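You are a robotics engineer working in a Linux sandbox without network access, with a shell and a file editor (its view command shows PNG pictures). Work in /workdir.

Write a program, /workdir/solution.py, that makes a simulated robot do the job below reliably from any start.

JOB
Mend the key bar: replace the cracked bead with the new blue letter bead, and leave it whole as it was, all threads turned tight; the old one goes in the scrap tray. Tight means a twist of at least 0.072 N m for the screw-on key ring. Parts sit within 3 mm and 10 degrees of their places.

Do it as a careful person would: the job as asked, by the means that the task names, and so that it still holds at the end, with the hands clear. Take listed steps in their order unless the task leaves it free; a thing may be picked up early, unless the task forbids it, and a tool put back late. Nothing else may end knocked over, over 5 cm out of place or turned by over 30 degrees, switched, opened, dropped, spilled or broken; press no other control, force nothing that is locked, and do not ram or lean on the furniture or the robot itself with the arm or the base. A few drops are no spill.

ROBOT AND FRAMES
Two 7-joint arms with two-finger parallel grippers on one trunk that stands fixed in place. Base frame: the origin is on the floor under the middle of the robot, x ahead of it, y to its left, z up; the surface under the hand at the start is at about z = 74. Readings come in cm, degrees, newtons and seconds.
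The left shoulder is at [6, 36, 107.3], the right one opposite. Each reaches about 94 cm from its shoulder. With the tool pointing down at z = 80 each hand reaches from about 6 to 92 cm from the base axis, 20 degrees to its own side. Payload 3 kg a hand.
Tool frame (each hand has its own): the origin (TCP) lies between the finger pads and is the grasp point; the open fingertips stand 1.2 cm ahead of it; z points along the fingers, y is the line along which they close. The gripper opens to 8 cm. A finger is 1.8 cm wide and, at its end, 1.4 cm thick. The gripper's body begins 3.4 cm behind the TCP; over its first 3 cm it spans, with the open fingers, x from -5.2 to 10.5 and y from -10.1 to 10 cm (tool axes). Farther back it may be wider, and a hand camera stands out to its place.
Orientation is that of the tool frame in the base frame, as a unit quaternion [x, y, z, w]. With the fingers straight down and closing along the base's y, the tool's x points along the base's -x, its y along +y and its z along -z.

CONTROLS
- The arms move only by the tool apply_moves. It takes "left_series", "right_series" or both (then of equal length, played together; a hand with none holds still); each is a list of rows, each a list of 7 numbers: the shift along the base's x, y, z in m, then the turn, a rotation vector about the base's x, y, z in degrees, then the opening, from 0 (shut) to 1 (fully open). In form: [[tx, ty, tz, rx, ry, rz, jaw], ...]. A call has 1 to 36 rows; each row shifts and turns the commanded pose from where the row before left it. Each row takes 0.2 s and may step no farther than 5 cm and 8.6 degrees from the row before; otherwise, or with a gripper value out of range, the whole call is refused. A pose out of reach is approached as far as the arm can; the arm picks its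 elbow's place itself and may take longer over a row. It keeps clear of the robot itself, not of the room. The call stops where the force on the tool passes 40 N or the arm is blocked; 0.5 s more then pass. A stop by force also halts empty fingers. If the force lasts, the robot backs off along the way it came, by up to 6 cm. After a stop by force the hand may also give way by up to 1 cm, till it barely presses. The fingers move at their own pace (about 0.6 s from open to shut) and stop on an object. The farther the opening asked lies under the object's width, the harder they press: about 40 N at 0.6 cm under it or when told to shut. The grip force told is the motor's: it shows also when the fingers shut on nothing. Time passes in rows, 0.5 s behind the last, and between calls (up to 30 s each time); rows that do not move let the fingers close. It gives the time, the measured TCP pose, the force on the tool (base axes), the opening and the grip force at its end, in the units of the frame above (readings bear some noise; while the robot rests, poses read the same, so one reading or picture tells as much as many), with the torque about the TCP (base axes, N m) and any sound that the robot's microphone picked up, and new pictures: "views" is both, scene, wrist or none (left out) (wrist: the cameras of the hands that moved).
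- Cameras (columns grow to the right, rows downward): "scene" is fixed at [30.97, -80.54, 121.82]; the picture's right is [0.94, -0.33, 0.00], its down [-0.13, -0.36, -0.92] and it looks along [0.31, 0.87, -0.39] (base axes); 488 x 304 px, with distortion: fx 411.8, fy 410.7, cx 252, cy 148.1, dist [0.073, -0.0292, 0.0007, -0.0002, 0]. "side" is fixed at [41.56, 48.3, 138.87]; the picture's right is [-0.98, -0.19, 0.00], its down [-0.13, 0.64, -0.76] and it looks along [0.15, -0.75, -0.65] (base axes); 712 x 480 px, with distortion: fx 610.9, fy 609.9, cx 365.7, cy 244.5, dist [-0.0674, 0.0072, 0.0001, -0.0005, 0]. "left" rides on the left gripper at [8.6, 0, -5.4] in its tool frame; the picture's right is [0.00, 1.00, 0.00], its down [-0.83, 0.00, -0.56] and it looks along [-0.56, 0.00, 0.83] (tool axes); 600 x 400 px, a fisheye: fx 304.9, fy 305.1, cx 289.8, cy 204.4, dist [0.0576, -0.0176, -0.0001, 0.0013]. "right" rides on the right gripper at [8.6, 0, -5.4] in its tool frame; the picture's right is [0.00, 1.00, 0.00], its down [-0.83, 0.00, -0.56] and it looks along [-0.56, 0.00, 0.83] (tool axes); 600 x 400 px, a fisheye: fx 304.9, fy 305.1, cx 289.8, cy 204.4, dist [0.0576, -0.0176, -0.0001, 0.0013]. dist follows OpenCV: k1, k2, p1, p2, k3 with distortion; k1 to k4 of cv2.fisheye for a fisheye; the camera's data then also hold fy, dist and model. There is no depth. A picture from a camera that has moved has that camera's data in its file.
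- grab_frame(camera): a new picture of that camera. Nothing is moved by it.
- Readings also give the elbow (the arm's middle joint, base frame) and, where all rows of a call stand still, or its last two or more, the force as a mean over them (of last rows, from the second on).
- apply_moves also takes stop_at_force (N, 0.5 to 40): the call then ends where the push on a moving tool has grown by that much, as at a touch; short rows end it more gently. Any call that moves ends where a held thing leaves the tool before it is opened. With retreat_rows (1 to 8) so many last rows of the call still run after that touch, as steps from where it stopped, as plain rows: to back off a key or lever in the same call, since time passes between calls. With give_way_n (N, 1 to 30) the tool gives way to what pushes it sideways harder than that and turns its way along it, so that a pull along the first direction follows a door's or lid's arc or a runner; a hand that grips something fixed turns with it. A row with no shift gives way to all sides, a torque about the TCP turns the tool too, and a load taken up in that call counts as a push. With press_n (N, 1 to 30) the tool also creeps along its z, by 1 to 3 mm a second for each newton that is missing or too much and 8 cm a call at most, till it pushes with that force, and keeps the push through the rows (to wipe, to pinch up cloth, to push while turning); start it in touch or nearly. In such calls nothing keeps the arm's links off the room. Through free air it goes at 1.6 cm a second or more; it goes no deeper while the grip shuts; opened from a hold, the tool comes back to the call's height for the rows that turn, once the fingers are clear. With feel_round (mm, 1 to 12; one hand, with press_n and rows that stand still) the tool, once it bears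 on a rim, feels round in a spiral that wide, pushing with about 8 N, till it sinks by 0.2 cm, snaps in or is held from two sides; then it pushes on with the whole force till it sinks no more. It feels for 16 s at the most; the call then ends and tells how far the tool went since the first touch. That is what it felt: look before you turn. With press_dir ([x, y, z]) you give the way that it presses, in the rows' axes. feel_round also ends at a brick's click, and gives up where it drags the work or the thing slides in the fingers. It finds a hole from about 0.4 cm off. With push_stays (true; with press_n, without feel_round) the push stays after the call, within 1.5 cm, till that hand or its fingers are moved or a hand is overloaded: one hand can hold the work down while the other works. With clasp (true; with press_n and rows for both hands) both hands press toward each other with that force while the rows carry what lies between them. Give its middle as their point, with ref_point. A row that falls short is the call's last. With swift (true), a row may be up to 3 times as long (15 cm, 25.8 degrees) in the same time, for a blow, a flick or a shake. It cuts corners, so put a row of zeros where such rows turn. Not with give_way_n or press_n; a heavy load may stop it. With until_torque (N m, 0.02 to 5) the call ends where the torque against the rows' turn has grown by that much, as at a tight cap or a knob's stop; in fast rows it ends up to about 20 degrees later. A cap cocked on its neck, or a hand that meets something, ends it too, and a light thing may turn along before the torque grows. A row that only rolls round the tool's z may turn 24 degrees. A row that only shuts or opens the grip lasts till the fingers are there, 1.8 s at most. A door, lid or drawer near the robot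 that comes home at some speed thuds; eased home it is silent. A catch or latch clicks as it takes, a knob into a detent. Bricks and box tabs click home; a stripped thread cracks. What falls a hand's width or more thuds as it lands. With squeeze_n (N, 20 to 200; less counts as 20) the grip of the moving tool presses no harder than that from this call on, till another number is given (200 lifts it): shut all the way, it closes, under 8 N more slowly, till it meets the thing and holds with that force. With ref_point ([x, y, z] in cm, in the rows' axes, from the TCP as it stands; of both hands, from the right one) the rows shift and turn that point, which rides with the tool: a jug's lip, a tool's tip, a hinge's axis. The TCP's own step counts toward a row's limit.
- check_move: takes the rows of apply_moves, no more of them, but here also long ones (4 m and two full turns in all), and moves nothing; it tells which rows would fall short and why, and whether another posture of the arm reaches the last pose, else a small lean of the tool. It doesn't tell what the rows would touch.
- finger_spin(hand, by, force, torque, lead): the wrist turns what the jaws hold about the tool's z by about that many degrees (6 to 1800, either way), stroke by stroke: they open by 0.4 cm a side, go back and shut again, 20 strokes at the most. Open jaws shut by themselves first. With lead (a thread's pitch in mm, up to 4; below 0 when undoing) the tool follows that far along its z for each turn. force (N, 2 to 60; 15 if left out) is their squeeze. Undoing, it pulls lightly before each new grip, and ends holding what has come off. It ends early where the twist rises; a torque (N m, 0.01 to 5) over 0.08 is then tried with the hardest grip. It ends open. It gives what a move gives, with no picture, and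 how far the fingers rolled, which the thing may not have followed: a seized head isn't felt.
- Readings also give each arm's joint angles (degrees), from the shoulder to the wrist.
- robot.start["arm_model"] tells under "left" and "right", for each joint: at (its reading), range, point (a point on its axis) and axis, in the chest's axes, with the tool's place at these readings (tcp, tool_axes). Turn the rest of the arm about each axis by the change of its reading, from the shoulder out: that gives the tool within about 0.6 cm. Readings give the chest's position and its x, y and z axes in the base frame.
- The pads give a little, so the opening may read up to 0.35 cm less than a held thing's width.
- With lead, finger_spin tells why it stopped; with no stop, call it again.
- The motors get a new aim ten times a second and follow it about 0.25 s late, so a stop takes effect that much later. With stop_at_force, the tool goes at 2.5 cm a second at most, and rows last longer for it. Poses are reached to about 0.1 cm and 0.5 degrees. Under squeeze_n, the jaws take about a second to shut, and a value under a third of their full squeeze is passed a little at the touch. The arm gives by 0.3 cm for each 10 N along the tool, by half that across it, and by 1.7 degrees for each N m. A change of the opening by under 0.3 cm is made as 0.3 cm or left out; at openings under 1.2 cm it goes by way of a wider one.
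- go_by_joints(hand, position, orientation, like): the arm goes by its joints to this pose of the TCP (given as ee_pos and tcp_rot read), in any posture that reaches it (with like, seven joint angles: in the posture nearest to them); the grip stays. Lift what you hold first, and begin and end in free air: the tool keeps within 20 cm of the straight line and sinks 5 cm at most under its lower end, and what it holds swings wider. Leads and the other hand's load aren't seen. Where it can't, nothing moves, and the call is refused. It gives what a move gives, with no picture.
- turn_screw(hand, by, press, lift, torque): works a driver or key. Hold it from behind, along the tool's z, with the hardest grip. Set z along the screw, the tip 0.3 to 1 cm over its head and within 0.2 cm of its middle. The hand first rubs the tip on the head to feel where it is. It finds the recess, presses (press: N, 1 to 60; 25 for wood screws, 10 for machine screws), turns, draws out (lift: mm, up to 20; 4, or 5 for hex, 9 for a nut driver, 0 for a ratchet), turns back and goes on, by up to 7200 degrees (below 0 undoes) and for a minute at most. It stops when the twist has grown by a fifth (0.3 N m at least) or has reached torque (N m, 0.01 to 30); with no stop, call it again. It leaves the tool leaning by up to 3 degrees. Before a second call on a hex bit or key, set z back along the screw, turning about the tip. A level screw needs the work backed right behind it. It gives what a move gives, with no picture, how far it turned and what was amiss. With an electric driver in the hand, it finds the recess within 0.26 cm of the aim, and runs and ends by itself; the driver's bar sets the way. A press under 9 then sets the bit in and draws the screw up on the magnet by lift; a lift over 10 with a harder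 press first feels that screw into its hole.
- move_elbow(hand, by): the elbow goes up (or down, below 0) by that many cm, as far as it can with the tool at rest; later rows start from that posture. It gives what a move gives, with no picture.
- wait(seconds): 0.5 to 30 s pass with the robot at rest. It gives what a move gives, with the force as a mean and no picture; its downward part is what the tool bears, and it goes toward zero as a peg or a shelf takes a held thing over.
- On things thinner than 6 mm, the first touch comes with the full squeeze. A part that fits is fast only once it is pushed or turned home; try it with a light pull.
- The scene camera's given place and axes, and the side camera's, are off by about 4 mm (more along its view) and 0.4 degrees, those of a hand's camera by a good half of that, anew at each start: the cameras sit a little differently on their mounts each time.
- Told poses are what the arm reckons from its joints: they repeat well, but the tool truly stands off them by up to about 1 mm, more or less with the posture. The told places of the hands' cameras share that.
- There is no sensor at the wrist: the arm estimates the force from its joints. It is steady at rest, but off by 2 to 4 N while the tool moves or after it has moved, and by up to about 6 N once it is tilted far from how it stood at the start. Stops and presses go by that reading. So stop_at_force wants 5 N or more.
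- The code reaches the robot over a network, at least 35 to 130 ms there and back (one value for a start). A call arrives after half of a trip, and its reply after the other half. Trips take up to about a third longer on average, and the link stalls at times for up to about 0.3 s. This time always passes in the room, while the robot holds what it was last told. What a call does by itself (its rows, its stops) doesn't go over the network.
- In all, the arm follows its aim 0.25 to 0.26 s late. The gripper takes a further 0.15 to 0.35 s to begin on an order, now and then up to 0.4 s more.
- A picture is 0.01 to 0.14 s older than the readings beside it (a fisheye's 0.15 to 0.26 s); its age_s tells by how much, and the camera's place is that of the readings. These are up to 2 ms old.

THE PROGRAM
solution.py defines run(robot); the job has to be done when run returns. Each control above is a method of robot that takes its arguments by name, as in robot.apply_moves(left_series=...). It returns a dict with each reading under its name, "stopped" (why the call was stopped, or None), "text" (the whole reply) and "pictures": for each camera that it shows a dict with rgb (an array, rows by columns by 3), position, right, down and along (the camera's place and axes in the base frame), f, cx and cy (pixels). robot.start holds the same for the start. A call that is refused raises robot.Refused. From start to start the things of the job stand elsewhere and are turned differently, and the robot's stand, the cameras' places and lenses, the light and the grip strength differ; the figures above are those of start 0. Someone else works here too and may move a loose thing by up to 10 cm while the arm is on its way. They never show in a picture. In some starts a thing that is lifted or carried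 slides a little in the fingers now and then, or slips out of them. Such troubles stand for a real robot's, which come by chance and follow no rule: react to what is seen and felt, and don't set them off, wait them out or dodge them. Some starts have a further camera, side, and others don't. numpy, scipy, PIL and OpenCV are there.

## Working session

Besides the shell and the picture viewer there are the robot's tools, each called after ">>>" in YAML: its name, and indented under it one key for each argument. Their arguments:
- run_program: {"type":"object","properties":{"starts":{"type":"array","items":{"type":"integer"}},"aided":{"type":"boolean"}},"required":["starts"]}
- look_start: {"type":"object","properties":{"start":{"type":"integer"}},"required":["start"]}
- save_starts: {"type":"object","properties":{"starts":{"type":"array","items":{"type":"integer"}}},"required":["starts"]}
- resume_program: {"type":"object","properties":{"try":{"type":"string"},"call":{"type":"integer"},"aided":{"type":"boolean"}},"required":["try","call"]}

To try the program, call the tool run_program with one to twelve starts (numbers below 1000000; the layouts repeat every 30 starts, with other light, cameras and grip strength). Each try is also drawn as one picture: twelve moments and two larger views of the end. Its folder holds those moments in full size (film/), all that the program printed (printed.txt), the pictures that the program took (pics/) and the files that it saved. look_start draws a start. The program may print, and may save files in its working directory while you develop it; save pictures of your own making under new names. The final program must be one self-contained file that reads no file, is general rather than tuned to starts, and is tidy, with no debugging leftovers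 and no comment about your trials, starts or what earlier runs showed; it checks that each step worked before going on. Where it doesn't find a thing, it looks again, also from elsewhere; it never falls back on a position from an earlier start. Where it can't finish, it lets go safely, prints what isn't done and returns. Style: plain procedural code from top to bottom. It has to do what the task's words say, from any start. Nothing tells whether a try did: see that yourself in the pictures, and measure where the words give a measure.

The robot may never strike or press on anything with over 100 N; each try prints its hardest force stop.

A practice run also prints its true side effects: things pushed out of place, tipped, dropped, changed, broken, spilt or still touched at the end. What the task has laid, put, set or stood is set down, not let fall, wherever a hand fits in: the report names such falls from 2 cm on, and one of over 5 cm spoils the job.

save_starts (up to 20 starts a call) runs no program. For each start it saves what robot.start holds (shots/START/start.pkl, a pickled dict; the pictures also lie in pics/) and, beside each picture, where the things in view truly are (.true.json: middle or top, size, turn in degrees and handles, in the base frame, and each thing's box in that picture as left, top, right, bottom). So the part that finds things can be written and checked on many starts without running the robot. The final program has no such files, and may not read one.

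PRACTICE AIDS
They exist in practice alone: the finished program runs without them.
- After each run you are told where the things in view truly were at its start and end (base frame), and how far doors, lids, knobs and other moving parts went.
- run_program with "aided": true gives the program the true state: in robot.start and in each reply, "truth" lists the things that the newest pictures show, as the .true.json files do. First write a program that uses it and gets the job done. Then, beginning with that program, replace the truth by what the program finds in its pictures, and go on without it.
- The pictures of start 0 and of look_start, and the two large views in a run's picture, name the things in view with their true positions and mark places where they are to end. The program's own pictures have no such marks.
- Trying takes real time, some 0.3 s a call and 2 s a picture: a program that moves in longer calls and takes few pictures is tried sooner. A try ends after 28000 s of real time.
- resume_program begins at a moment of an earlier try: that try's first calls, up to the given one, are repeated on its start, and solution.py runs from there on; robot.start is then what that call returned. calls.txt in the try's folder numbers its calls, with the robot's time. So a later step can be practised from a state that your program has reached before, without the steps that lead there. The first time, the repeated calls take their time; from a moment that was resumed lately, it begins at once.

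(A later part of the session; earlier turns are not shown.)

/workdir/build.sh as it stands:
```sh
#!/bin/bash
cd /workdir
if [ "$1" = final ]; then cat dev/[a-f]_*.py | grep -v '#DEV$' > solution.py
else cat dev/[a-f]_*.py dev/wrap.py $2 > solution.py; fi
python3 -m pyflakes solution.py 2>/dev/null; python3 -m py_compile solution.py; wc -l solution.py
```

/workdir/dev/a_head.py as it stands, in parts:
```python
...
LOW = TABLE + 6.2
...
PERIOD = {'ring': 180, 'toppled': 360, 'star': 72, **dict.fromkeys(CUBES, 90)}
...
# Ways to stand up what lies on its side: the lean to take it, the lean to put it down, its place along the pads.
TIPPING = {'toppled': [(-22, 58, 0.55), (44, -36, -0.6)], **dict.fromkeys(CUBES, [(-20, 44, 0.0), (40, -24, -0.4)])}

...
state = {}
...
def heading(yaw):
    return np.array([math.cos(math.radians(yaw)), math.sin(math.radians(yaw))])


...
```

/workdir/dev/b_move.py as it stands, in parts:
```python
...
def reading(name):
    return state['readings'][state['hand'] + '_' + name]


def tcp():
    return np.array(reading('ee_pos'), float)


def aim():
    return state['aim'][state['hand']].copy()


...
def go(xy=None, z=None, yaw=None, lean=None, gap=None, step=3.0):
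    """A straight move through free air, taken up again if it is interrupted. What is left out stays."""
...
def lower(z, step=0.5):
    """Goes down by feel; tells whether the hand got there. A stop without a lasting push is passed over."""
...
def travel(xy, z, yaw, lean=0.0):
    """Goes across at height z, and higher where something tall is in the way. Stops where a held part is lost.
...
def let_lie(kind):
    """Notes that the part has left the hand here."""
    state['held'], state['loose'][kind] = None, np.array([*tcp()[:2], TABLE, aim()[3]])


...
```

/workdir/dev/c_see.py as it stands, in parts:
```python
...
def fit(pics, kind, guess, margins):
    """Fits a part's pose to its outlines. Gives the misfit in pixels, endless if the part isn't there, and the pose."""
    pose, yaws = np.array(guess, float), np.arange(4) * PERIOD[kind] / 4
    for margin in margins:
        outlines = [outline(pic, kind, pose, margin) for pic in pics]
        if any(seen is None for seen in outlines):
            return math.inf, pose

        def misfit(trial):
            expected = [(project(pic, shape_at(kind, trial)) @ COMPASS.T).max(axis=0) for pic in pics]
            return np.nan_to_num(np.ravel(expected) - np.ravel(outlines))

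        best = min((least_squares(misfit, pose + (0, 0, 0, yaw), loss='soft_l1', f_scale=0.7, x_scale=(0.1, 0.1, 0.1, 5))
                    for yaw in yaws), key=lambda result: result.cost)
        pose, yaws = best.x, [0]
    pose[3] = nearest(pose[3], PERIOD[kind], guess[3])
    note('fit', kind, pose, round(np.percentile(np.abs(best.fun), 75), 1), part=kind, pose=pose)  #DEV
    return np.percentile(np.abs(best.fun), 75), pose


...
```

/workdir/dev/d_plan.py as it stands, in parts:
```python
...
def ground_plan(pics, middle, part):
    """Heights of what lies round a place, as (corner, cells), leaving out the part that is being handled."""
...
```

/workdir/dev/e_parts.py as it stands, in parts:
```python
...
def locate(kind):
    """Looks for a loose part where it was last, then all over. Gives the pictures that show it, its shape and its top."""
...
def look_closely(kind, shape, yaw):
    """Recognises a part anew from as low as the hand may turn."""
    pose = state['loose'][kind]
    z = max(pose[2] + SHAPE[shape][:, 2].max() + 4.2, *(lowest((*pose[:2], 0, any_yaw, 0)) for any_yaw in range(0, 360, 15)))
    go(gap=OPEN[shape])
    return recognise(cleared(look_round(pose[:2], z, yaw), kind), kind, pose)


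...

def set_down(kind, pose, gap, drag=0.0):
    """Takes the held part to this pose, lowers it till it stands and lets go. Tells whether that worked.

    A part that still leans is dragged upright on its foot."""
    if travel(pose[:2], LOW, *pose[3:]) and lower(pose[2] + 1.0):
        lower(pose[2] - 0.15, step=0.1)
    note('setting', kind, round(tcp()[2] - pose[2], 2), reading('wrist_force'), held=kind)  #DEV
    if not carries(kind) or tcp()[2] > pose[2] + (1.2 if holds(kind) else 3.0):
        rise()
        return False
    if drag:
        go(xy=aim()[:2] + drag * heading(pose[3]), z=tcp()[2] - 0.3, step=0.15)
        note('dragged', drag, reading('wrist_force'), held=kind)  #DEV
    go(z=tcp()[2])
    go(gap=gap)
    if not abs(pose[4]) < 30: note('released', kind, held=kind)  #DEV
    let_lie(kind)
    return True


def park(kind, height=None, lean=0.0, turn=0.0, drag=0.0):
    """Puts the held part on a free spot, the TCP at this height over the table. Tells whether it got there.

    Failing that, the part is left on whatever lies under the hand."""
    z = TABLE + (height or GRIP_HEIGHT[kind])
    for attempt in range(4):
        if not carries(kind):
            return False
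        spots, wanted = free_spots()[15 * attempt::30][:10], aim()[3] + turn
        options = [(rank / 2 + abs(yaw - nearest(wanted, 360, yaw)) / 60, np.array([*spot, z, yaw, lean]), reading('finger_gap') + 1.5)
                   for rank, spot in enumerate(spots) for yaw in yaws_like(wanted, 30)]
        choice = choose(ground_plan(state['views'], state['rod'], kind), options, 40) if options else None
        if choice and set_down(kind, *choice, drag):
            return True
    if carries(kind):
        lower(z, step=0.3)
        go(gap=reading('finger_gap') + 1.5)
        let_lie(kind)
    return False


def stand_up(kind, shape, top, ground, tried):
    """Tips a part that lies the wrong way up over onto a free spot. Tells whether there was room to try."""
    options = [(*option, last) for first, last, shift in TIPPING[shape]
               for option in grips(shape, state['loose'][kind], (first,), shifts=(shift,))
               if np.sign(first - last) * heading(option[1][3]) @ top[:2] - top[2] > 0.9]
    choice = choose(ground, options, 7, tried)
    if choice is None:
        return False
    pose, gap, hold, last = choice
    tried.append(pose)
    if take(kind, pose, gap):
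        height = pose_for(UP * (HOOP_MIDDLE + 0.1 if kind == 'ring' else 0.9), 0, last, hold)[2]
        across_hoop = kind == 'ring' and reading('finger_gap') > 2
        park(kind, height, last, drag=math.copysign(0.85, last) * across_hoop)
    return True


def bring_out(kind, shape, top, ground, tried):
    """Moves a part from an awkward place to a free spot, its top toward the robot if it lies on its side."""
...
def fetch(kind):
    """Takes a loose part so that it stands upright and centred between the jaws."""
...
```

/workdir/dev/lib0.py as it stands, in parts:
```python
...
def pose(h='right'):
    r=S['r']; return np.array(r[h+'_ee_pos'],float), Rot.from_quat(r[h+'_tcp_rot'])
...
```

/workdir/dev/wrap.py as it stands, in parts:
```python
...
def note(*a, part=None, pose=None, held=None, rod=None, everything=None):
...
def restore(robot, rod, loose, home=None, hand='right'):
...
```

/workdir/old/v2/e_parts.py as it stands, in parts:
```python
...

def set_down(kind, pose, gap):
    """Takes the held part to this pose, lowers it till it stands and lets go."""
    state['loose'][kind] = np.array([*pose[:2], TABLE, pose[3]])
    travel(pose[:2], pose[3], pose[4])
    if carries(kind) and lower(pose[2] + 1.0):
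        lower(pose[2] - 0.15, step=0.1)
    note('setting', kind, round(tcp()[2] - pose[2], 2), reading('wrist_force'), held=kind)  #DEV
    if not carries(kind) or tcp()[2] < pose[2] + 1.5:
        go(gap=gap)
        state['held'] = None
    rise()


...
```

```bash
cd /workdir; cat dev/x_top.py; cat xs.sh; cat dig.py; ls runs | tail -20
```

```text
def DEVRUN(robot):
    restore(robot, (63.5,-6.5), dict(ring=(56.45,4)))
    for n in range(16):
        pics, shape, top = locate('ring')
        ground = ground_plan(pics, state['loose']['ring'], 'ring')
        shape, top = look_closely('ring', shape, 90)
        if shape != 'toppled':
            fetch('ring'); travel((55, 5), LOW, 100, 45); lower(75.6); go(gap=5); let_lie('ring'); continue
        part = state['loose']['ring']
        c = choose(ground, [o for f, l, sh in TIPPING['toppled'] for o in grips(shape, part, (f,), shifts=(sh,)) if np.sign(f - l) * heading(o[1][3]) @ top[:2] > .9], 20)
        if c is None: bring_out('ring', shape, top, ground, []); continue
        take('ring', c[0], c[1]); G = []
        if reading('finger_gap') > 2:
            for k in range(3):
                go(gap=3.4); go(gap=0); G.append(reading('finger_gap'))
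                if G[-1] < 2: break
            else:
                go(z=aim()[2] + 1.0); G.append('up')
                for k in range(6):
                    state['readings'].update(robot.wait(seconds=3)); G.append(reading('finger_gap'))
                    if G[-1] < 2: break
        note('=== HAVE', G, held='ring'); note('===')
        lower(c[0][2], .2); go(gap=4.2); let_lie('ring')
#!/bin/bash
# very short experiment digest
python3 - "$1" <<'PY'
import re,sys
o=''
for l in open(f'/workdir/runs/{sys.argv[1]}/log.txt'):
    m=re.match(r'(\d+) #(\d+) (.*)',l)
    if not m: o+=' '+l.strip()[:90] if 'Error' in l else ''; continue
    b=re.sub(' +',' ',m[3]).replace('[ ','['); w=b.split(); t=re.search(r'tilt(\d+)',b); t='t'+t[1] if t else ''
    if w[0]=='===': o+=('\n' if 'HAVE' not in b else ' ')+f'#{m[2]} '+b[4:].split('HELD')[0]+t
    elif w[0]=='nochoice': o+=f' no:{w[3]}'
    elif w[0]=='choice':
        p=[float(x) for x in re.findall(r'-?[\d.]+',b.split('[')[1].split(']')[0])]
        o+=f' ({p[0]:.0f},{p[1]:.0f},{p[3]:.0f},{p[4]:.0f})'+(f'c{w[2]}' if float(w[2])>3.5 else '')
    elif w[0]=='gripped': o+=f' G{w[2]}{t}'
    elif w[0]=='setting': o+=f' S{w[2]}{t}'
    elif w[0] in('dragged','released'): o+=f' {w[0][0].upper()}{t}'
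    elif w[0] in('LOST','SHORT','REFUSED'): o+=' '+w[0]
    elif w[0]=='STOP' and 'limit' in b: o+=' FORCE'
print(o)
PY
import sys,re,glob,os,numpy as np
# digest of logs: N=14 python3 dig.py RUN [starts]
def nums(s): return np.array([float(x) for x in re.findall(r'-?\d+\.?\d*(?:e[-+]?\d+)?',s)])
ds=[f'runs/{sys.argv[1]}_start{s}' for s in sys.argv[2:]] or sorted(glob.glob(f'runs/{sys.argv[1]}_start*'),key=lambda d:int(d.split('start')[1]))
for d in ds:
    L=open(d+'/log.txt').read().split('\n'); out=[]; spins=0; ent=''
    for l in L:
        m=re.match(r'(\d+) #(\d+) (.*)',l)
        if not m: out.append(l[:150]) if l.strip() else 0; continue
        t,n,b=m.groups(); b=re.sub(r' +',' ',b); w=b.split()[0]; tag=f'[{t}s#{n}] '
        if w=='STOP':
            if ('changed by' not in b and 'left the tool' not in b) or 'heard' in b: out.append(tag+re.sub(r'stopped in row \d+ |\(\w+ hand\): ','',b)[:130])
        elif w in('LOST','REFUSED','Traceback','SHORT','nochoice','==='): out.append(tag+b[:130])
        elif w=='fit':
            mis=float(b.split(']')[1].split()[0])
            e=nums(b.split('ERR')[1].split('tilt')[0]) if 'ERR' in b else np.zeros(4)
            tilt=int(b.split('tilt')[1]) if 'ERR' in b else 0
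            k=b.split()[1]
            if (k=='toppled')!=(tilt>45) and k in('ring','toppled'):
                if mis<3: out.append(tag+b[:120])
            elif mis>2.8 or abs(e[:2]).max()>.35 and k!='toppled' or abs(e[3])>7 and tilt<5 and k!='ring': out.append(tag+b[:120])
        elif w=='rod' and 'ERR' in b and abs(nums(b.split('ERR')[1])[:2]).max()>.19: out.append(tag+b[:100])
        elif w=='aim' and ' 0 0 ' not in b: out.append(tag+b[:110])
        elif w=='aim' and 'HELD' in b:
            h=nums(b.split('HELD')[1]); z=-1.62 if 'ring' in b else -1.45
            if abs(h[2]-z)>.17 or h[4]>2: out.append(tag+'SLID '+b[:12]+b.split('HELD')[1][:40])
        elif w=='choice':
            c=nums(b)
            if c[1]>2.5 or abs(c[7])>0 and 0: out.append(tag+b[:100])
        elif w=='gripped' and not(1.25<float(b.split()[2])<1.5 or 2.15<float(b.split()[2])<2.35): out.append(tag+b[:120])
        elif w=='setting' and abs(float(b.split()[2]))>.25: out.append(tag+b[:110])
        elif w=='seat' and abs(float(b.split()[1]))>.25: out.append(tag+b[:110])
        elif w=='off': ent+=f' off{float(b.split()[2]):.0f}'
        elif w=='pinch': ent+=f' p{b.split()[1][0]}{float(b.split()[2]):.0f}/{b.split()[4]}'
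        elif w=='spin':
            spins+=1
            if 'None' not in b[:60]: ent+=f' spin{spins}@{nums(b)[3]:.0f}'
        elif w=='right': ent+=' END '+' '.join(f"{a[:1]}{float(y):.0f}"+(f't{tl}' if tl not in('0','1') else '') for a,y,tl in re.findall(r"\('([\w\- ]+)', (-?[\d.]+), (\d+)",b))
        elif w=='END': ent+=f' {t}s'
    P=open(d+'/printed.txt').read().strip().split('\n')
    print(d[5:],ent,'|',' '.join(P[-2:])[:150]); [print('    ',o) for o in out[:int(os.environ.get('N',14))]]
019_start11
020_start11
021_start16
022_start16
023_start1
023_start10
023_start2
023_start8
024_start2
025_start2
026_start2
027_start16
028_start16
029_start16
030_start16
031_start16
032_start16
033_start16
034_start16
035_start10
```

```bash
cd /workdir; python3 - <<'E'
import re
p='dev/e_parts.py'; s=open(p).read()
s=s.replace('''def set_down(kind, pose, gap, drag=0.0):
    """Takes the held part to this pose, lowers it till it stands and lets go. Tells whether that worked.

    A part that still leans is dragged upright on its foot."""''','''def set_down(kind, pose, gap):
    """Takes the held part to this pose, lowers it till it stands and lets go. Tells whether that worked."""''')
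s=s.replace('''    if drag:
        go(xy=aim()[:2] + drag * heading(pose[3]), z=tcp()[2] - 0.3, step=0.15)
        note('dragged', drag, reading('wrist_force'), held=kind)  #DEV
''','')
s=s.replace("def park(kind, height=None, lean=0.0, turn=0.0, drag=0.0):","def park(kind, height=None, lean=0.0, turn=0.0):")
s=s.replace("set_down(kind, *choice, drag)","set_down(kind, *choice)")
s=s.replace('''        across_hoop = kind == 'ring' and reading('finger_gap') > 2
        park(kind, height, last, drag=math.copysign(0.85, last) * across_hoop)
''','''        park(kind, height, last)
''')
open(p,'w').write(s)
E
cat > dev/x_top.py <<'E'
def DEVRUN(robot):
    restore(robot, (63.5,-6.5), dict(ring=(56.45,4)))
    TIPPING['toppled'] = [(48, -38, -0.6)]
    for n in range(18):
        pics, shape, top = locate('ring')
        ground = ground_plan(pics, state['loose']['ring'], 'ring')
        shape, top = look_closely('ring', shape, 90)
        note('===', shape, held='ring')
        if shape != 'toppled':
            fetch('ring'); travel((55, 5), LOW, 100 + 10 * (n % 3 - 1), 45); lower(75.6); go(gap=5); let_lie('ring'); continue
        if not stand_up('ring', shape, top, ground, []): bring_out('ring', shape, top, ground, [])
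E
./build.sh dev dev/x_top.py
```

```text
1404 solution.py
```

>>> resume_program:
  try: "023_start10"
  call: 128
  aided: true

```text
start 10: the program ran to its end; ended at 1001 s after 643 calls; force stops 0; side effects: none; picture: runs/036_start10/film.png
truly, at the start (base frame, cm): flower bead middle [63.5, -6.5, 77.6], turned -90.0 degrees; letter bead middle [63.5, -6.5, 78.8], turned -90.0 degrees; letter bead middle [63.5, -6.5, 80.2], turned -90.0 degrees; letter bead middle [63.5, -6.5, 81.6], turned -90.0 degrees; letter bead middle [58.5, -12.2, 74.7], turned -167.0 degrees; letter bead middle [63.5, -6.5, 84.4], turned -90.0 degrees; star bead middle [63.6, -6.5, 85.5], turned -90.0 degrees; screw-on key ring middle [63.5, -6.6, 88.0], turned -90.0 degrees; cracked bead middle [63.5, -6.5, 83.0], turned -90.0 degrees; scrap tray top [61.5, 13.5, 74.4], turned -90.0 degrees; spare bead middle [60.5, -28.8, 75.6], turned -86.0 degrees; capsule cup middle [50.5, -44.0, 75.3], turned -90.0 degrees; capsule cup middle [60.0, -44.0, 75.3], turned -90.0 degrees; felt bead board middle [60.5, -26.5, 74.5], turned -90.0 degrees; spare bead middle [60.5, -19.6, 75.6], turned -89.0 degrees; scrap tray middle [61.5, 13.5, 75.1], turned -90.0 degrees
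truly, at the end (base frame, cm): flower bead middle [63.5, -6.5, 77.6], turned -86.0 degrees; letter bead middle [63.5, -6.5, 78.8], turned -86.0 degrees; letter bead middle [63.5, -6.5, 80.2], turned -86.0 degrees; letter bead middle [63.5, -6.5, 81.6], turned -86.0 degrees; letter bead middle [58.5, -12.2, 74.7], turned -167.0 degrees; star bead middle [63.6, -6.5, 85.5], turned -86.0 degrees; screw-on key ring middle [49.4, 1.6, 76.0], turned -107.0 degrees; cracked bead middle [63.5, -6.5, 83.0], turned -86.0 degrees; scrap tray top [61.5, 13.5, 74.4], turned -90.0 degrees; scrap tray middle [61.5, 13.5, 75.1], turned -90.0 degrees; spare bead middle [60.5, -19.6, 75.6], turned -89.0 degrees; felt bead board middle [60.5, -26.5, 74.5], turned -90.0 degrees; spare bead middle [60.5, -28.8, 75.6], turned -86.0 degrees; leaflet middle [89.5, -18.0, 87.3], turned -89.0 degrees
```

```bash
cd /workdir; ./xs.sh 036_start10
```

```text
#23 ring t0 (56,4,173,0) G1.42t0
#59 toppled t103 (53,7,92,48)c4.5 G2.54t103 (52,8,92,-38) S0.12t17 Rt0
#87 ring t0 (52,9,179,0) G1.4t0
#129 toppled t98 (52,7,119,48)c5.9 G2.46t98 (52,8,119,-38) S0.21t13 Rt0
#164 ring t0 (52,9,193,0) G1.42t0
#206 toppled t99 (53,7,104,48)c3.9 G2.47t98 (52,8,104,-38) S0.12t13 Rt0
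#235 ring t0 (52,9,176,0) G1.42t0
#291 toppled t99 (53,7,107,48)c3.9 G2.47t98 (50,2,107,-38) S0.09t11 Rt0
#319 ring t0 (50,2,32,0) G1.42t0
#361 toppled t98 no:38.9 (56,7,77,0) G2.52t98 (50,2,155,0) S-0.03t98
#395 toppled t98 (49,2,173,48) G2.46t98 (50,2,173,-38) S0.13t10 Rt0
#430 ring t0 (49,2,99,0) G1.42t0
#466 toppled t99 (52,7,115,48)c3.9 G2.47t99 (50,2,115,-38) S0.07t12 Rt0
#494 ring t0 (50,2,189,0) G1.42t0
#530 toppled t99 (52,7,113,48)c3.9 G2.5t98 (50,2,113,-38) S0.11t12 Rt0
#558 ring t0 (50,2,37,0) G1.42t0
#594 toppled t99 no:999 (57,7,73,0) G2.43t98 (50,2,180,0) S-0.01t98
#625 toppled t99 (50,2,179,48) G2.48t99 (50,2,179,-38) S0.15t10 Rt0
```

```bash
cd /workdir; python3 - <<'E'
p='dev/a_head.py'; s=open(p).read()
s=s.replace("TIPPING = {'toppled': [(-22, 58, 0.55), (44, -36, -0.6)],","TIPPING = {'toppled': [(48, -38, -0.6)],")
open(p,'w').write(s)
p='dev/c_see.py'; s=open(p).read()
s=s.replace("np.arange(4) * PERIOD[kind] / 4","np.arange(0, PERIOD[kind], min(PERIOD[kind] / 4, 45))")
open(p,'w').write(s)
E
./build.sh dev
```

```text
1393 solution.py
```

>>> run_program:
  starts: [33,36,41,44,46,47,34,42,51,57]
  aided: true

```text
start 33: the program ran to its end; ended at 579 s after 366 calls; force stops 0; side effects: none; picture: runs/037_start33/film.png
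truly, at the start (base frame, cm): bead bar middle [78.5, -6.5, 81.0], turned -90.0 degrees; flower bead middle [78.5, -6.5, 77.6], turned -90.0 degrees; letter bead middle [78.5, -6.5, 78.8], turned -90.0 degrees; letter bead middle [78.5, -6.5, 80.2], turned -90.0 degrees; letter bead middle [78.5, -6.5, 81.6], turned -90.0 degrees; letter bead middle [87.9, -7.5, 74.7], turned -20.0 degrees; letter bead middle [78.5, -6.5, 84.4], turned -90.0 degrees; star bead middle [78.6, -6.5, 85.5], turned -90.0 degrees; screw-on key ring middle [78.5, -6.6, 88.0], turned -90.0 degrees; cracked bead middle [78.5, -6.5, 83.0], turned -90.0 degrees; scrap tray top [75.2, 2.6, 74.4], turned 38.0 degrees; capsule cup middle [65.5, -44.0, 75.3], turned -90.0 degrees; capsule cup middle [64.5, -52.5, 75.3], turned -90.0 degrees; spare bead middle [75.5, -28.8, 75.6], turned -86.0 degrees; capsule cup middle [75.0, -44.0, 75.3], turned -90.0 degrees; scrap tray middle [75.2, 2.6, 75.1], turned 38.0 degrees
truly, at the end (base frame, cm): bead bar middle [78.5, -6.5, 81.0], turned -87.0 degrees; flower bead middle [78.5, -6.5, 77.6], turned -87.0 degrees; letter bead middle [78.5, -6.5, 78.8], turned -87.0 degrees; letter bead middle [78.5, -6.5, 80.2], turned -87.0 degrees; letter bead middle [78.5, -6.5, 81.6], turned -87.0 degrees; letter bead middle [87.9, -7.5, 74.7], turned -20.0 degrees; letter bead middle [67.5, 8.0, 74.7], turned -86.0 degrees; star bead middle [66.0, -2.0, 74.4], turned -87.0 degrees; screw-on key ring middle [66.5, -12.0, 76.0], turned -8.0 degrees; cracked bead middle [75.0, 2.7, 75.1], turned 161.0 degrees; scrap tray top [75.2, 2.6, 74.4], turned 38.0 degrees; capsule cup middle [65.5, -44.0, 75.3], turned -90.0 degrees; capsule cup middle [64.5, -52.5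, 75.3], turned -90.0 degrees
Stopped: the new bead could not be picked up.
Not done: thread the new bead; put the red bead back; put the star bead back; screw the key ring on tight; turn the beads in line.

start 36: the program ran to its end; ended at 258 s after 200 calls; force stops 0; side effects: none; picture: runs/037_start36/film.png
truly, at the start (base frame, cm): flower bead middle [78.5, -6.5, 77.6], turned -90.0 degrees; letter bead middle [78.5, -6.5, 78.8], turned -90.0 degrees; letter bead middle [78.5, -6.5, 80.2], turned -90.0 degrees; letter bead middle [78.5, -6.5, 81.6], turned -90.0 degrees; letter bead middle [90.8, -15.8, 74.7], turned -104.0 degrees; letter bead middle [78.5, -6.5, 84.4], turned -90.0 degrees; star bead middle [78.6, -6.5, 85.5], turned -90.0 degrees; screw-on key ring middle [78.5, -6.6, 88.0], turned -90.0 degrees; cracked bead middle [78.5, -6.5, 83.0], turned -90.0 degrees; scrap tray top [85.3, -1.1, 74.4], turned 98.0 degrees; capsule cup middle [65.5, -44.0, 75.3], turned -90.0 degrees; spare bead middle [75.5, -28.8, 75.6], turned -86.0 degrees; felt bead board middle [75.5, -26.5, 74.5], turned -90.0 degrees; spare bead middle [75.5, -19.6, 75.6], turned -89.0 degrees; capsule cup middle [75.0, -44.0, 75.3], turned -90.0 degrees; capsule cup middle [64.5, -52.5, 75.3], turned -90.0 degrees
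truly, at the end (base frame, cm): bead bar middle [78.5, -6.5, 81.0], turned -87.0 degrees; flower bead middle [78.5, -6.5, 77.6], turned -87.0 degrees; letter bead middle [78.5, -6.5, 78.8], turned -87.0 degrees; letter bead middle [78.5, -6.5, 80.2], turned -87.0 degrees; letter bead middle [78.5, -6.5, 81.6], turned -87.0 degrees; letter bead middle [90.8, -15.8, 74.7], turned -104.0 degrees; letter bead middle [66.6, -1.0, 74.7], turned -87.0 degrees; star bead middle [66.7, -12.1, 74.4], turned -87.0 degrees; screw-on key ring middle [70.9, 3.2, 76.0], turned -15.0 degrees; cracked bead middle [65.1, -6.7, 74.7], turned 180.0 degrees; scrap tray top [85.3, -1.1, 74.4], turned 98.0 degrees; capsule cup middle [65.5, -44.0, 75.3], turned -90.0 degrees; capsule cup middle [64.5, -52.5, 75.3], turned -90.0 degrees
Stopped: the scrap tray is out of reach.
Not done: take the cracked bead off; lay it in the scrap tray; thread the new bead; put the red bead back; put the star bead back; screw the key ring on tight; turn the beads in line.

start 41: the program ran to its end; ended at 810 s after 572 calls; force stops 0; side effects: none; picture: runs/037_start41/film.png
truly, at the start (base frame, cm): bead bar middle [73.5, -6.5, 81.0], turned -90.0 degrees; flower bead middle [73.5, -6.5, 77.6], turned -90.0 degrees; letter bead middle [73.5, -6.5, 78.8], turned -90.0 degrees; letter bead middle [73.5, -6.5, 80.2], turned -90.0 degrees; letter bead middle [73.5, -6.5, 81.6], turned -90.0 degrees; letter bead middle [87.1, -0.8, 74.7], turned -139.0 degrees; letter bead middle [73.5, -6.5, 84.4], turned -90.0 degrees; star bead middle [73.6, -6.5, 85.5], turned -90.0 degrees; screw-on key ring middle [73.5, -6.6, 88.0], turned -90.0 degrees; cracked bead middle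 [73.5, -6.5, 83.0], turned -90.0 degrees; scrap tray top [71.5, 13.5, 74.4], turned -90.0 degrees; spare bead middle [70.5, -28.8, 75.6], turned -86.0 degrees; spare bead middle [70.5, -19.6, 75.6], turned -89.0 degrees; felt bead board middle [70.5, -26.5, 74.5], turned -90.0 degrees; capsule cup middle [60.5, -44.0, 75.3], turned -90.0 degrees; capsule cup middle [70.0, -44.0, 75.3], turned -90.0 degrees
truly, at the end (base frame, cm): bead bar middle [73.5, -6.6, 81.0], turned -90.0 degrees; flower bead middle [73.5, -6.6, 77.6], turned -89.0 degrees; letter bead middle [73.5, -6.6, 78.8], turned -89.0 degrees; letter bead middle [73.5, -6.6, 80.2], turned -89.0 degrees; letter bead middle [73.5, -6.6, 81.6], turned -89.0 degrees; letter bead middle [73.6, -6.6, 83.0], turned 91.0 degrees; letter bead middle [73.5, -6.6, 84.4], turned 90.0 degrees; star bead middle [73.7, -6.6, 85.5], turned -90.0 degrees; screw-on key ring middle [73.5, -6.6, 88.0], turned -92.0 degrees; cracked bead middle [71.5, 13.6, 75.1], turned 180.0 degrees; scrap tray top [71.5, 13.5, 74.4], turned -90.0 degrees; capsule cup middle [60.5, -44.0, 75.3], turned -90.0 degrees; capsule cup middle [59.5, -52.5, 75.3], turned -90.0 degrees
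The key bar is mended.

start 44: the program ran to its end; ended at 1192 s after 929 calls; force stops 0; side effects: none; picture: runs/037_start44/film.png
truly, at the start (base frame, cm): bead bar middle [73.5, -1.5, 81.0], turned -90.0 degrees; flower bead middle [73.5, -1.5, 77.6], turned -90.0 degrees; letter bead middle [73.5, -1.5, 78.8], turned -90.0 degrees; letter bead middle [73.5, -1.5, 80.2], turned -90.0 degrees; letter bead middle [73.5, -1.5, 81.6], turned -90.0 degrees; letter bead middle [83.3, 3.5, 74.7], turned -137.0 degrees; letter bead middle [73.5, -1.5, 84.4], turned -90.0 degrees; star bead middle [73.6, -1.5, 85.5], turned -90.0 degrees; screw-on key ring middle [73.5, -1.6, 88.0], turned -90.0 degrees; cracked bead middle [73.5, -1.5, 83.0], turned -90.0 degrees; scrap tray top [71.5, 18.5, 74.4], turned -90.0 degrees; spare bead middle [70.5, -23.8, 75.6], turned -86.0 degrees; spare bead middle [70.5, -14.6, 75.6], turned -89.0 degrees; felt bead board middle [70.5, -21.5, 74.5], turned -90.0 degrees; capsule cup middle [60.5, -39.0, 75.3], turned -90.0 degrees; capsule cup middle [70.0, -39.0, 75.3], turned -90.0 degrees
truly, at the end (base frame, cm): bead bar middle [73.5, -1.5, 81.0], turned -88.0 degrees; flower bead middle [73.5, -1.5, 77.6], turned -86.0 degrees; letter bead middle [73.5, -1.5, 78.8], turned -86.0 degrees; letter bead middle [73.5, -1.5, 80.2], turned -86.0 degrees; letter bead middle [73.5, -1.5, 81.6], turned -86.0 degrees; letter bead middle [73.5, -1.6, 83.0], turned 2.0 degrees; letter bead middle [60.7, -1.0, 74.7], turned 120.0 degrees; star bead middle [61.6, -6.9, 74.4], turned -88.0 degrees; screw-on key ring middle [65.9, 8.9, 76.0], turned -17.0 degrees; cracked bead middle [71.7, 18.6, 75.1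], turned -150.0 degrees; scrap tray top [71.5, 18.5, 74.4], turned -90.0 degrees; capsule cup middle [60.5, -39.0, 75.3], turned -90.0 degrees; capsule cup middle [59.5, -47.5, 75.3], turned -90.0 degrees
Stopped: the red bead could not be picked up.
Not done: put the red bead back; put the star bead back; screw the key ring on tight; turn the beads in line.

start 46: the program ran to its end; ended at 715 s after 534 calls; force stops 0; side effects: none; picture: runs/037_start46/film.png
truly, at the start (base frame, cm): bead bar middle [68.5, -6.5, 81.0], turned -90.0 degrees; flower bead middle [68.5, -6.5, 77.6], turned -90.0 degrees; letter bead middle [68.5, -6.5, 78.8], turned -90.0 degrees; letter bead middle [68.5, -6.5, 80.2], turned -90.0 degrees; letter bead middle [68.5, -6.5, 81.6], turned -90.0 degrees; letter bead middle [73.7, -3.9, 74.7], turned 67.0 degrees; letter bead middle [68.5, -6.5, 84.4], turned -90.0 degrees; star bead middle [68.6, -6.5, 85.5], turned -90.0 degrees; screw-on key ring middle [68.5, -6.6, 88.0], turned -90.0 degrees; cracked bead middle [68.5, -6.5, 83.0], turned -90.0 degrees; scrap tray top [66.5, 13.5, 74.4], turned -90.0 degrees; spare bead middle [65.5, -28.8, 75.6], turned -86.0 degrees; scrap tray middle [66.5, 13.5, 75.1], turned -90.0 degrees; felt bead board middle [65.5, -26.5, 74.5], turned -90.0 degrees; spare bead middle [65.5, -19.6, 75.6], turned -89.0 degrees; capsule cup middle [55.5, -44.0, 75.3], turned -90.0 degrees
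truly, at the end (base frame, cm): bead bar middle [68.5, -6.5, 81.0], turned -90.0 degrees; flower bead middle [68.5, -6.5, 77.6], turned -90.0 degrees; letter bead middle [68.5, -6.5, 78.8], turned -90.0 degrees; letter bead middle [68.5, -6.5, 80.2], turned -90.0 degrees; letter bead middle [68.5, -6.5, 81.6], turned -90.0 degrees; letter bead middle [68.5, -6.6, 83.0], turned -180.0 degrees; letter bead middle [68.5, -6.6, 84.4], turned -91.0 degrees; star bead middle [68.6, -6.6, 85.5], turned -91.0 degrees; screw-on key ring middle [68.5, -6.6, 88.0], turned -89.0 degrees; cracked bead middle [66.4, 13.5, 75.1], turned 180.0 degrees; scrap tray top [66.5, 13.5, 74.4], turned -90.0 degrees; capsule cup middle [55.5, -44.0, 75.3], turned -90.0 degrees; capsule cup middle [54.5, -52.5, 75.3], turned -90.0 degrees; spare bead middle [65.5, -28.8, 75.6], turned -86.0 degrees; capsule cup middle [65.0, -44.0, 75.3], turned -90.0 degrees; felt bead board middle [65.5, -26.5, 74.5], turned -90.0 degrees
The key bar is mended.

start 47: the program ran to its end; ended at 691 s after 507 calls; force stops 0; side effects: none; picture: runs/037_start47/film.png
truly, at the start (base frame, cm): bead bar middle [58.5, -11.5, 81.0], turned -90.0 degrees; flower bead middle [58.5, -11.5, 77.6], turned -90.0 degrees; letter bead middle [58.5, -11.5, 78.8], turned -90.0 degrees; letter bead middle [58.5, -11.5, 80.2], turned -90.0 degrees; letter bead middle [58.5, -11.5, 81.6], turned -90.0 degrees; letter bead middle [58.1, -18.7, 74.7], turned 171.0 degrees; letter bead middle [58.5, -11.5, 84.4], turned -90.0 degrees; star bead middle [58.6, -11.5, 85.5], turned -90.0 degrees; screw-on key ring middle [58.5, -11.6, 88.0], turned -90.0 degrees; cracked bead middle [58.5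, -11.5, 83.0], turned -90.0 degrees; scrap tray top [56.5, 8.5, 74.4], turned -90.0 degrees; scrap tray middle [56.5, 8.5, 75.1], turned -90.0 degrees; spare bead middle [55.5, -33.8, 75.6], turned -86.0 degrees; felt bead board middle [55.5, -31.5, 74.5], turned -90.0 degrees; spare bead middle [55.5, -24.6, 75.6], turned -89.0 degrees; capsule cup middle [55.0, -49.0, 75.3], turned -90.0 degrees
truly, at the end (base frame, cm): bead bar middle [58.5, -11.5, 81.0], turned -90.0 degrees; flower bead middle [58.5, -11.5, 77.6], turned -90.0 degrees; letter bead middle [58.5, -11.5, 78.8], turned -89.0 degrees; letter bead middle [58.5, -11.5, 80.2], turned -89.0 degrees; letter bead middle [58.5, -11.5, 81.6], turned -89.0 degrees; letter bead middle [58.6, -11.5, 83.0], turned 90.0 degrees; letter bead middle [58.6, -11.5, 84.4], turned -90.0 degrees; star bead middle [58.7, -11.5, 85.5], turned -95.0 degrees; screw-on key ring middle [58.5, -11.5, 88.0], turned -84.0 degrees; cracked bead middle [56.4, 8.4, 75.1], turned -179.0 degrees; scrap tray top [56.5, 8.5, 74.4], turned -90.0 degrees; spare bead middle [55.5, -33.8, 75.6], turned -86.0 degrees; capsule cup middle [45.5, -49.0, 75.3], turned -90.0 degrees; felt bead board middle [55.5, -31.5, 74.5], turned -90.0 degrees; spare bead middle [55.5, -24.6, 75.6], turned -89.0 degrees; capsule cup middle [55.0, -49.0, 75.3], turned -90.0 degrees
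The key bar is mended.

start 34: the program ran to its end; ended at 777 s after 553 calls; force stops 0; side effects: none; picture: runs/037_start34/film.png
truly, at the start (base frame, cm): bead bar middle [78.5, -1.5, 81.0], turned -90.0 degrees; flower bead middle [78.5, -1.5, 77.6], turned -90.0 degrees; letter bead middle [78.5, -1.5, 78.8], turned -90.0 degrees; letter bead middle [78.5, -1.5, 80.2], turned -90.0 degrees; letter bead middle [78.5, -1.5, 81.6], turned -90.0 degrees; letter bead middle [81.4, -19.3, 75.6], turned 5.0 degrees; letter bead middle [78.5, -1.5, 84.4], turned -90.0 degrees; star bead middle [78.6, -1.5, 85.5], turned -90.0 degrees; screw-on key ring middle [78.5, -1.6, 88.0], turned -90.0 degrees; cracked bead middle [78.5, -1.5, 83.0], turned -90.0 degrees; scrap tray top [76.5, 18.5, 74.4], turned -90.0 degrees; spare bead middle [71.3, -21.7, 75.6], turned -112.0 degrees; felt bead board middle [72.3, -19.7, 74.5], turned -116.0 degrees; spare bead middle [75.3, -13.5, 75.6], turned -115.0 degrees; capsule cup middle [65.5, -39.0, 75.3], turned -90.0 degrees; scrap tray middle [76.5, 18.5, 75.1], turned -90.0 degrees
truly, at the end (base frame, cm): bead bar middle [78.5, -1.5, 81.0], turned -90.0 degrees; flower bead middle [78.5, -1.5, 77.6], turned -91.0 degrees; letter bead middle [78.5, -1.5, 78.8], turned -91.0 degrees; letter bead middle [78.5, -1.5, 80.2], turned -91.0 degrees; letter bead middle [78.6, -1.5, 81.6], turned -91.0 degrees; letter bead middle [78.5, -1.5, 83.0], turned -91.0 degrees; letter bead middle [78.5, -1.5, 84.4], turned -91.0 degrees; star bead middle [78.7, -1.5, 85.5], turned -92.0 degrees; screw-on key ring middle [78.5, -1.6, 88.0], turned -91.0 degrees; cracked bead middle [77.0, 17.6,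 75.1], turned 30.0 degrees; scrap tray top [76.5, 18.5, 74.4], turned -90.0 degrees; capsule cup middle [65.5, -39.0, 75.3], turned -90.0 degrees; capsule cup middle [64.5, -47.5, 75.3], turned -90.0 degrees
The key bar is mended.

start 42: the program ran to its end; ended at 695 s after 499 calls; force stops 0; side effects: none; picture: runs/037_start42/film.png
truly, at the start (base frame, cm): bead bar middle [63.5, -16.5, 81.0], turned -90.0 degrees; flower bead middle [63.5, -16.5, 77.6], turned -90.0 degrees; letter bead middle [63.5, -16.5, 78.8], turned -90.0 degrees; letter bead middle [63.5, -16.5, 80.2], turned -90.0 degrees; letter bead middle [63.5, -16.5, 81.6], turned -90.0 degrees; letter bead middle [71.6, -17.7, 74.7], turned 71.0 degrees; letter bead middle [63.5, -16.5, 84.4], turned -90.0 degrees; star bead middle [63.6, -16.5, 85.5], turned -90.0 degrees; screw-on key ring middle [63.5, -16.6, 88.0], turned -90.0 degrees; cracked bead middle [63.5, -16.5, 83.0], turned -90.0 degrees; scrap tray top [61.5, 3.5, 74.4], turned -90.0 degrees; spare bead middle [60.5, -29.6, 75.6], turned -89.0 degrees; spare bead middle [60.5, -38.8, 75.6], turned -86.0 degrees; felt bead board middle [60.5, -36.5, 74.5], turned -90.0 degrees; capsule cup middle [50.5, -54.0, 75.3], turned -90.0 degrees; scrap tray middle [61.5, 3.5, 75.1], turned -90.0 degrees
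truly, at the end (base frame, cm): bead bar middle [63.5, -16.5, 81.0], turned -90.0 degrees; flower bead middle [63.5, -16.6, 77.6], turned -90.0 degrees; letter bead middle [63.5, -16.6, 78.8], turned -90.0 degrees; letter bead middle [63.5, -16.5, 80.2], turned -90.0 degrees; letter bead middle [63.5, -16.5, 81.6], turned -90.0 degrees; letter bead middle [63.5, -16.5, 83.0], turned -3.0 degrees; letter bead middle [63.5, -16.5, 84.4], turned -92.0 degrees; star bead middle [63.6, -16.6, 85.5], turned -93.0 degrees; screw-on key ring middle [63.5, -16.6, 88.0], turned -89.0 degrees; cracked bead middle [61.5, 3.4, 75.1], turned 179.0 degrees; scrap tray top [61.5, 3.5, 74.4], turned -90.0 degrees; spare bead middle [60.5, -38.8, 75.6], turned -86.0 degrees; spare bead middle [60.5, -29.6, 75.6], turned -89.0 degrees; felt bead board middle [60.5, -36.5, 74.5], turned -90.0 degrees; capsule cup middle [50.5, -54.0, 75.3], turned -90.0 degrees; capsule cup middle [60.0, -54.0, 75.3], turned -90.0 degrees
The key bar is mended.

start 51: the program ran to its end; ended at 689 s after 504 calls; force stops 0; side effects: none; picture: runs/037_start51/film.png
truly, at the start (base frame, cm): bead bar middle [63.5, -6.5, 81.0], turned -90.0 degrees; flower bead middle [63.5, -6.5, 77.6], turned -90.0 degrees; letter bead middle [63.5, -6.5, 78.8], turned -90.0 degrees; letter bead middle [63.5, -6.5, 80.2], turned -90.0 degrees; letter bead middle [63.5, -6.5, 81.6], turned -90.0 degrees; letter bead middle [70.9, 1.5, 74.7], turned 103.0 degrees; letter bead middle [63.5, -6.5, 84.4], turned -90.0 degrees; star bead middle [63.6, -6.5, 85.5], turned -90.0 degrees; screw-on key ring middle [63.5, -6.6, 88.0], turned -90.0 degrees; cracked bead middle [63.5, -6.5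, 83.0], turned -90.0 degrees; scrap tray top [61.5, 13.5, 74.4], turned -90.0 degrees; spare bead middle [60.5, -28.8, 75.6], turned -86.0 degrees; scrap tray middle [61.5, 13.5, 75.1], turned -90.0 degrees; capsule cup middle [60.0, -44.0, 75.3], turned -90.0 degrees; capsule cup middle [50.5, -44.0, 75.3], turned -90.0 degrees; felt bead board middle [60.5, -26.5, 74.5], turned -90.0 degrees
truly, at the end (base frame, cm): bead bar middle [63.5, -6.6, 81.0], turned -90.0 degrees; flower bead middle [63.5, -6.6, 77.6], turned -86.0 degrees; letter bead middle [63.5, -6.6, 78.8], turned -86.0 degrees; letter bead middle [63.5, -6.6, 80.2], turned -86.0 degrees; letter bead middle [63.5, -6.6, 81.6], turned -86.0 degrees; letter bead middle [63.5, -6.5, 83.0], turned -180.0 degrees; letter bead middle [63.5, -6.6, 84.4], turned -90.0 degrees; star bead middle [63.7, -6.6, 85.5], turned -93.0 degrees; screw-on key ring middle [63.5, -6.6, 88.0], turned -85.0 degrees; cracked bead middle [61.5, 13.3, 75.1], turned 179.0 degrees; scrap tray top [61.5, 13.5, 74.4], turned -90.0 degrees; capsule cup middle [50.5, -44.0, 75.3], turned -90.0 degrees; capsule cup middle [49.5, -52.5, 75.3], turned -90.0 degrees; spare bead middle [60.5, -28.8, 75.6], turned -86.0 degrees; capsule cup middle [60.0, -44.0, 75.3], turned -90.0 degrees; felt bead board middle [60.5, -26.5, 74.5], turned -90.0 degrees
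The key bar is mended.

start 57: the program ran to its end; ended at 681 s after 503 calls; force stops 0; side effects: none; picture: runs/037_start57/film.png
truly, at the start (base frame, cm): bead bar middle [73.5, -16.5, 81.0], turned -90.0 degrees; flower bead middle [73.5, -16.5, 77.6], turned -90.0 degrees; letter bead middle [73.5, -16.5, 78.8], turned -90.0 degrees; letter bead middle [73.5, -16.5, 80.2], turned -90.0 degrees; letter bead middle [73.5, -16.5, 81.6], turned -90.0 degrees; letter bead middle [78.9, -20.1, 74.7], turned -76.0 degrees; letter bead middle [73.5, -16.5, 84.4], turned -90.0 degrees; star bead middle [73.6, -16.5, 85.5], turned -90.0 degrees; screw-on key ring middle [73.5, -16.6, 88.0], turned -90.0 degrees; cracked bead middle [73.5, -16.5, 83.0], turned -90.0 degrees; scrap tray top [71.5, 3.5, 74.4], turned -90.0 degrees; spare bead middle [70.5, -29.6, 75.6], turned -89.0 degrees; spare bead middle [70.5, -38.8, 75.6], turned -86.0 degrees; felt bead board middle [70.5, -36.5, 74.5], turned -90.0 degrees; scrap tray middle [71.5, 3.5, 75.1], turned -90.0 degrees; capsule cup middle [60.5, -54.0, 75.3], turned -90.0 degrees
truly, at the end (base frame, cm): bead bar middle [73.5, -16.6, 81.0], turned -90.0 degrees; flower bead middle [73.5, -16.6, 77.6], turned -89.0 degrees; letter bead middle [73.5, -16.6, 78.8], turned -89.0 degrees; letter bead middle [73.5, -16.6, 80.2], turned -89.0 degrees; letter bead middle [73.5, -16.6, 81.6], turned -89.0 degrees; letter bead middle [73.5, -16.6, 83.0], turned 1.0 degrees; letter bead middle [73.5, -16.6, 84.4], turned -89.0 degrees; star bead middle [73.7, -16.6, 85.5], turned -92.0 degrees; screw-on key ring middle [73.5, -16.6, 88.0], turned -94.0 degrees; cracked bead middle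 [71.3, 3.2, 75.1], turned -179.0 degrees; scrap tray top [71.5, 3.5, 74.4], turned -90.0 degrees; capsule cup middle [60.5, -54.0, 75.3], turned -90.0 degrees; spare bead middle [70.5, -38.8, 75.6], turned -86.0 degrees
The key bar is mended.
```

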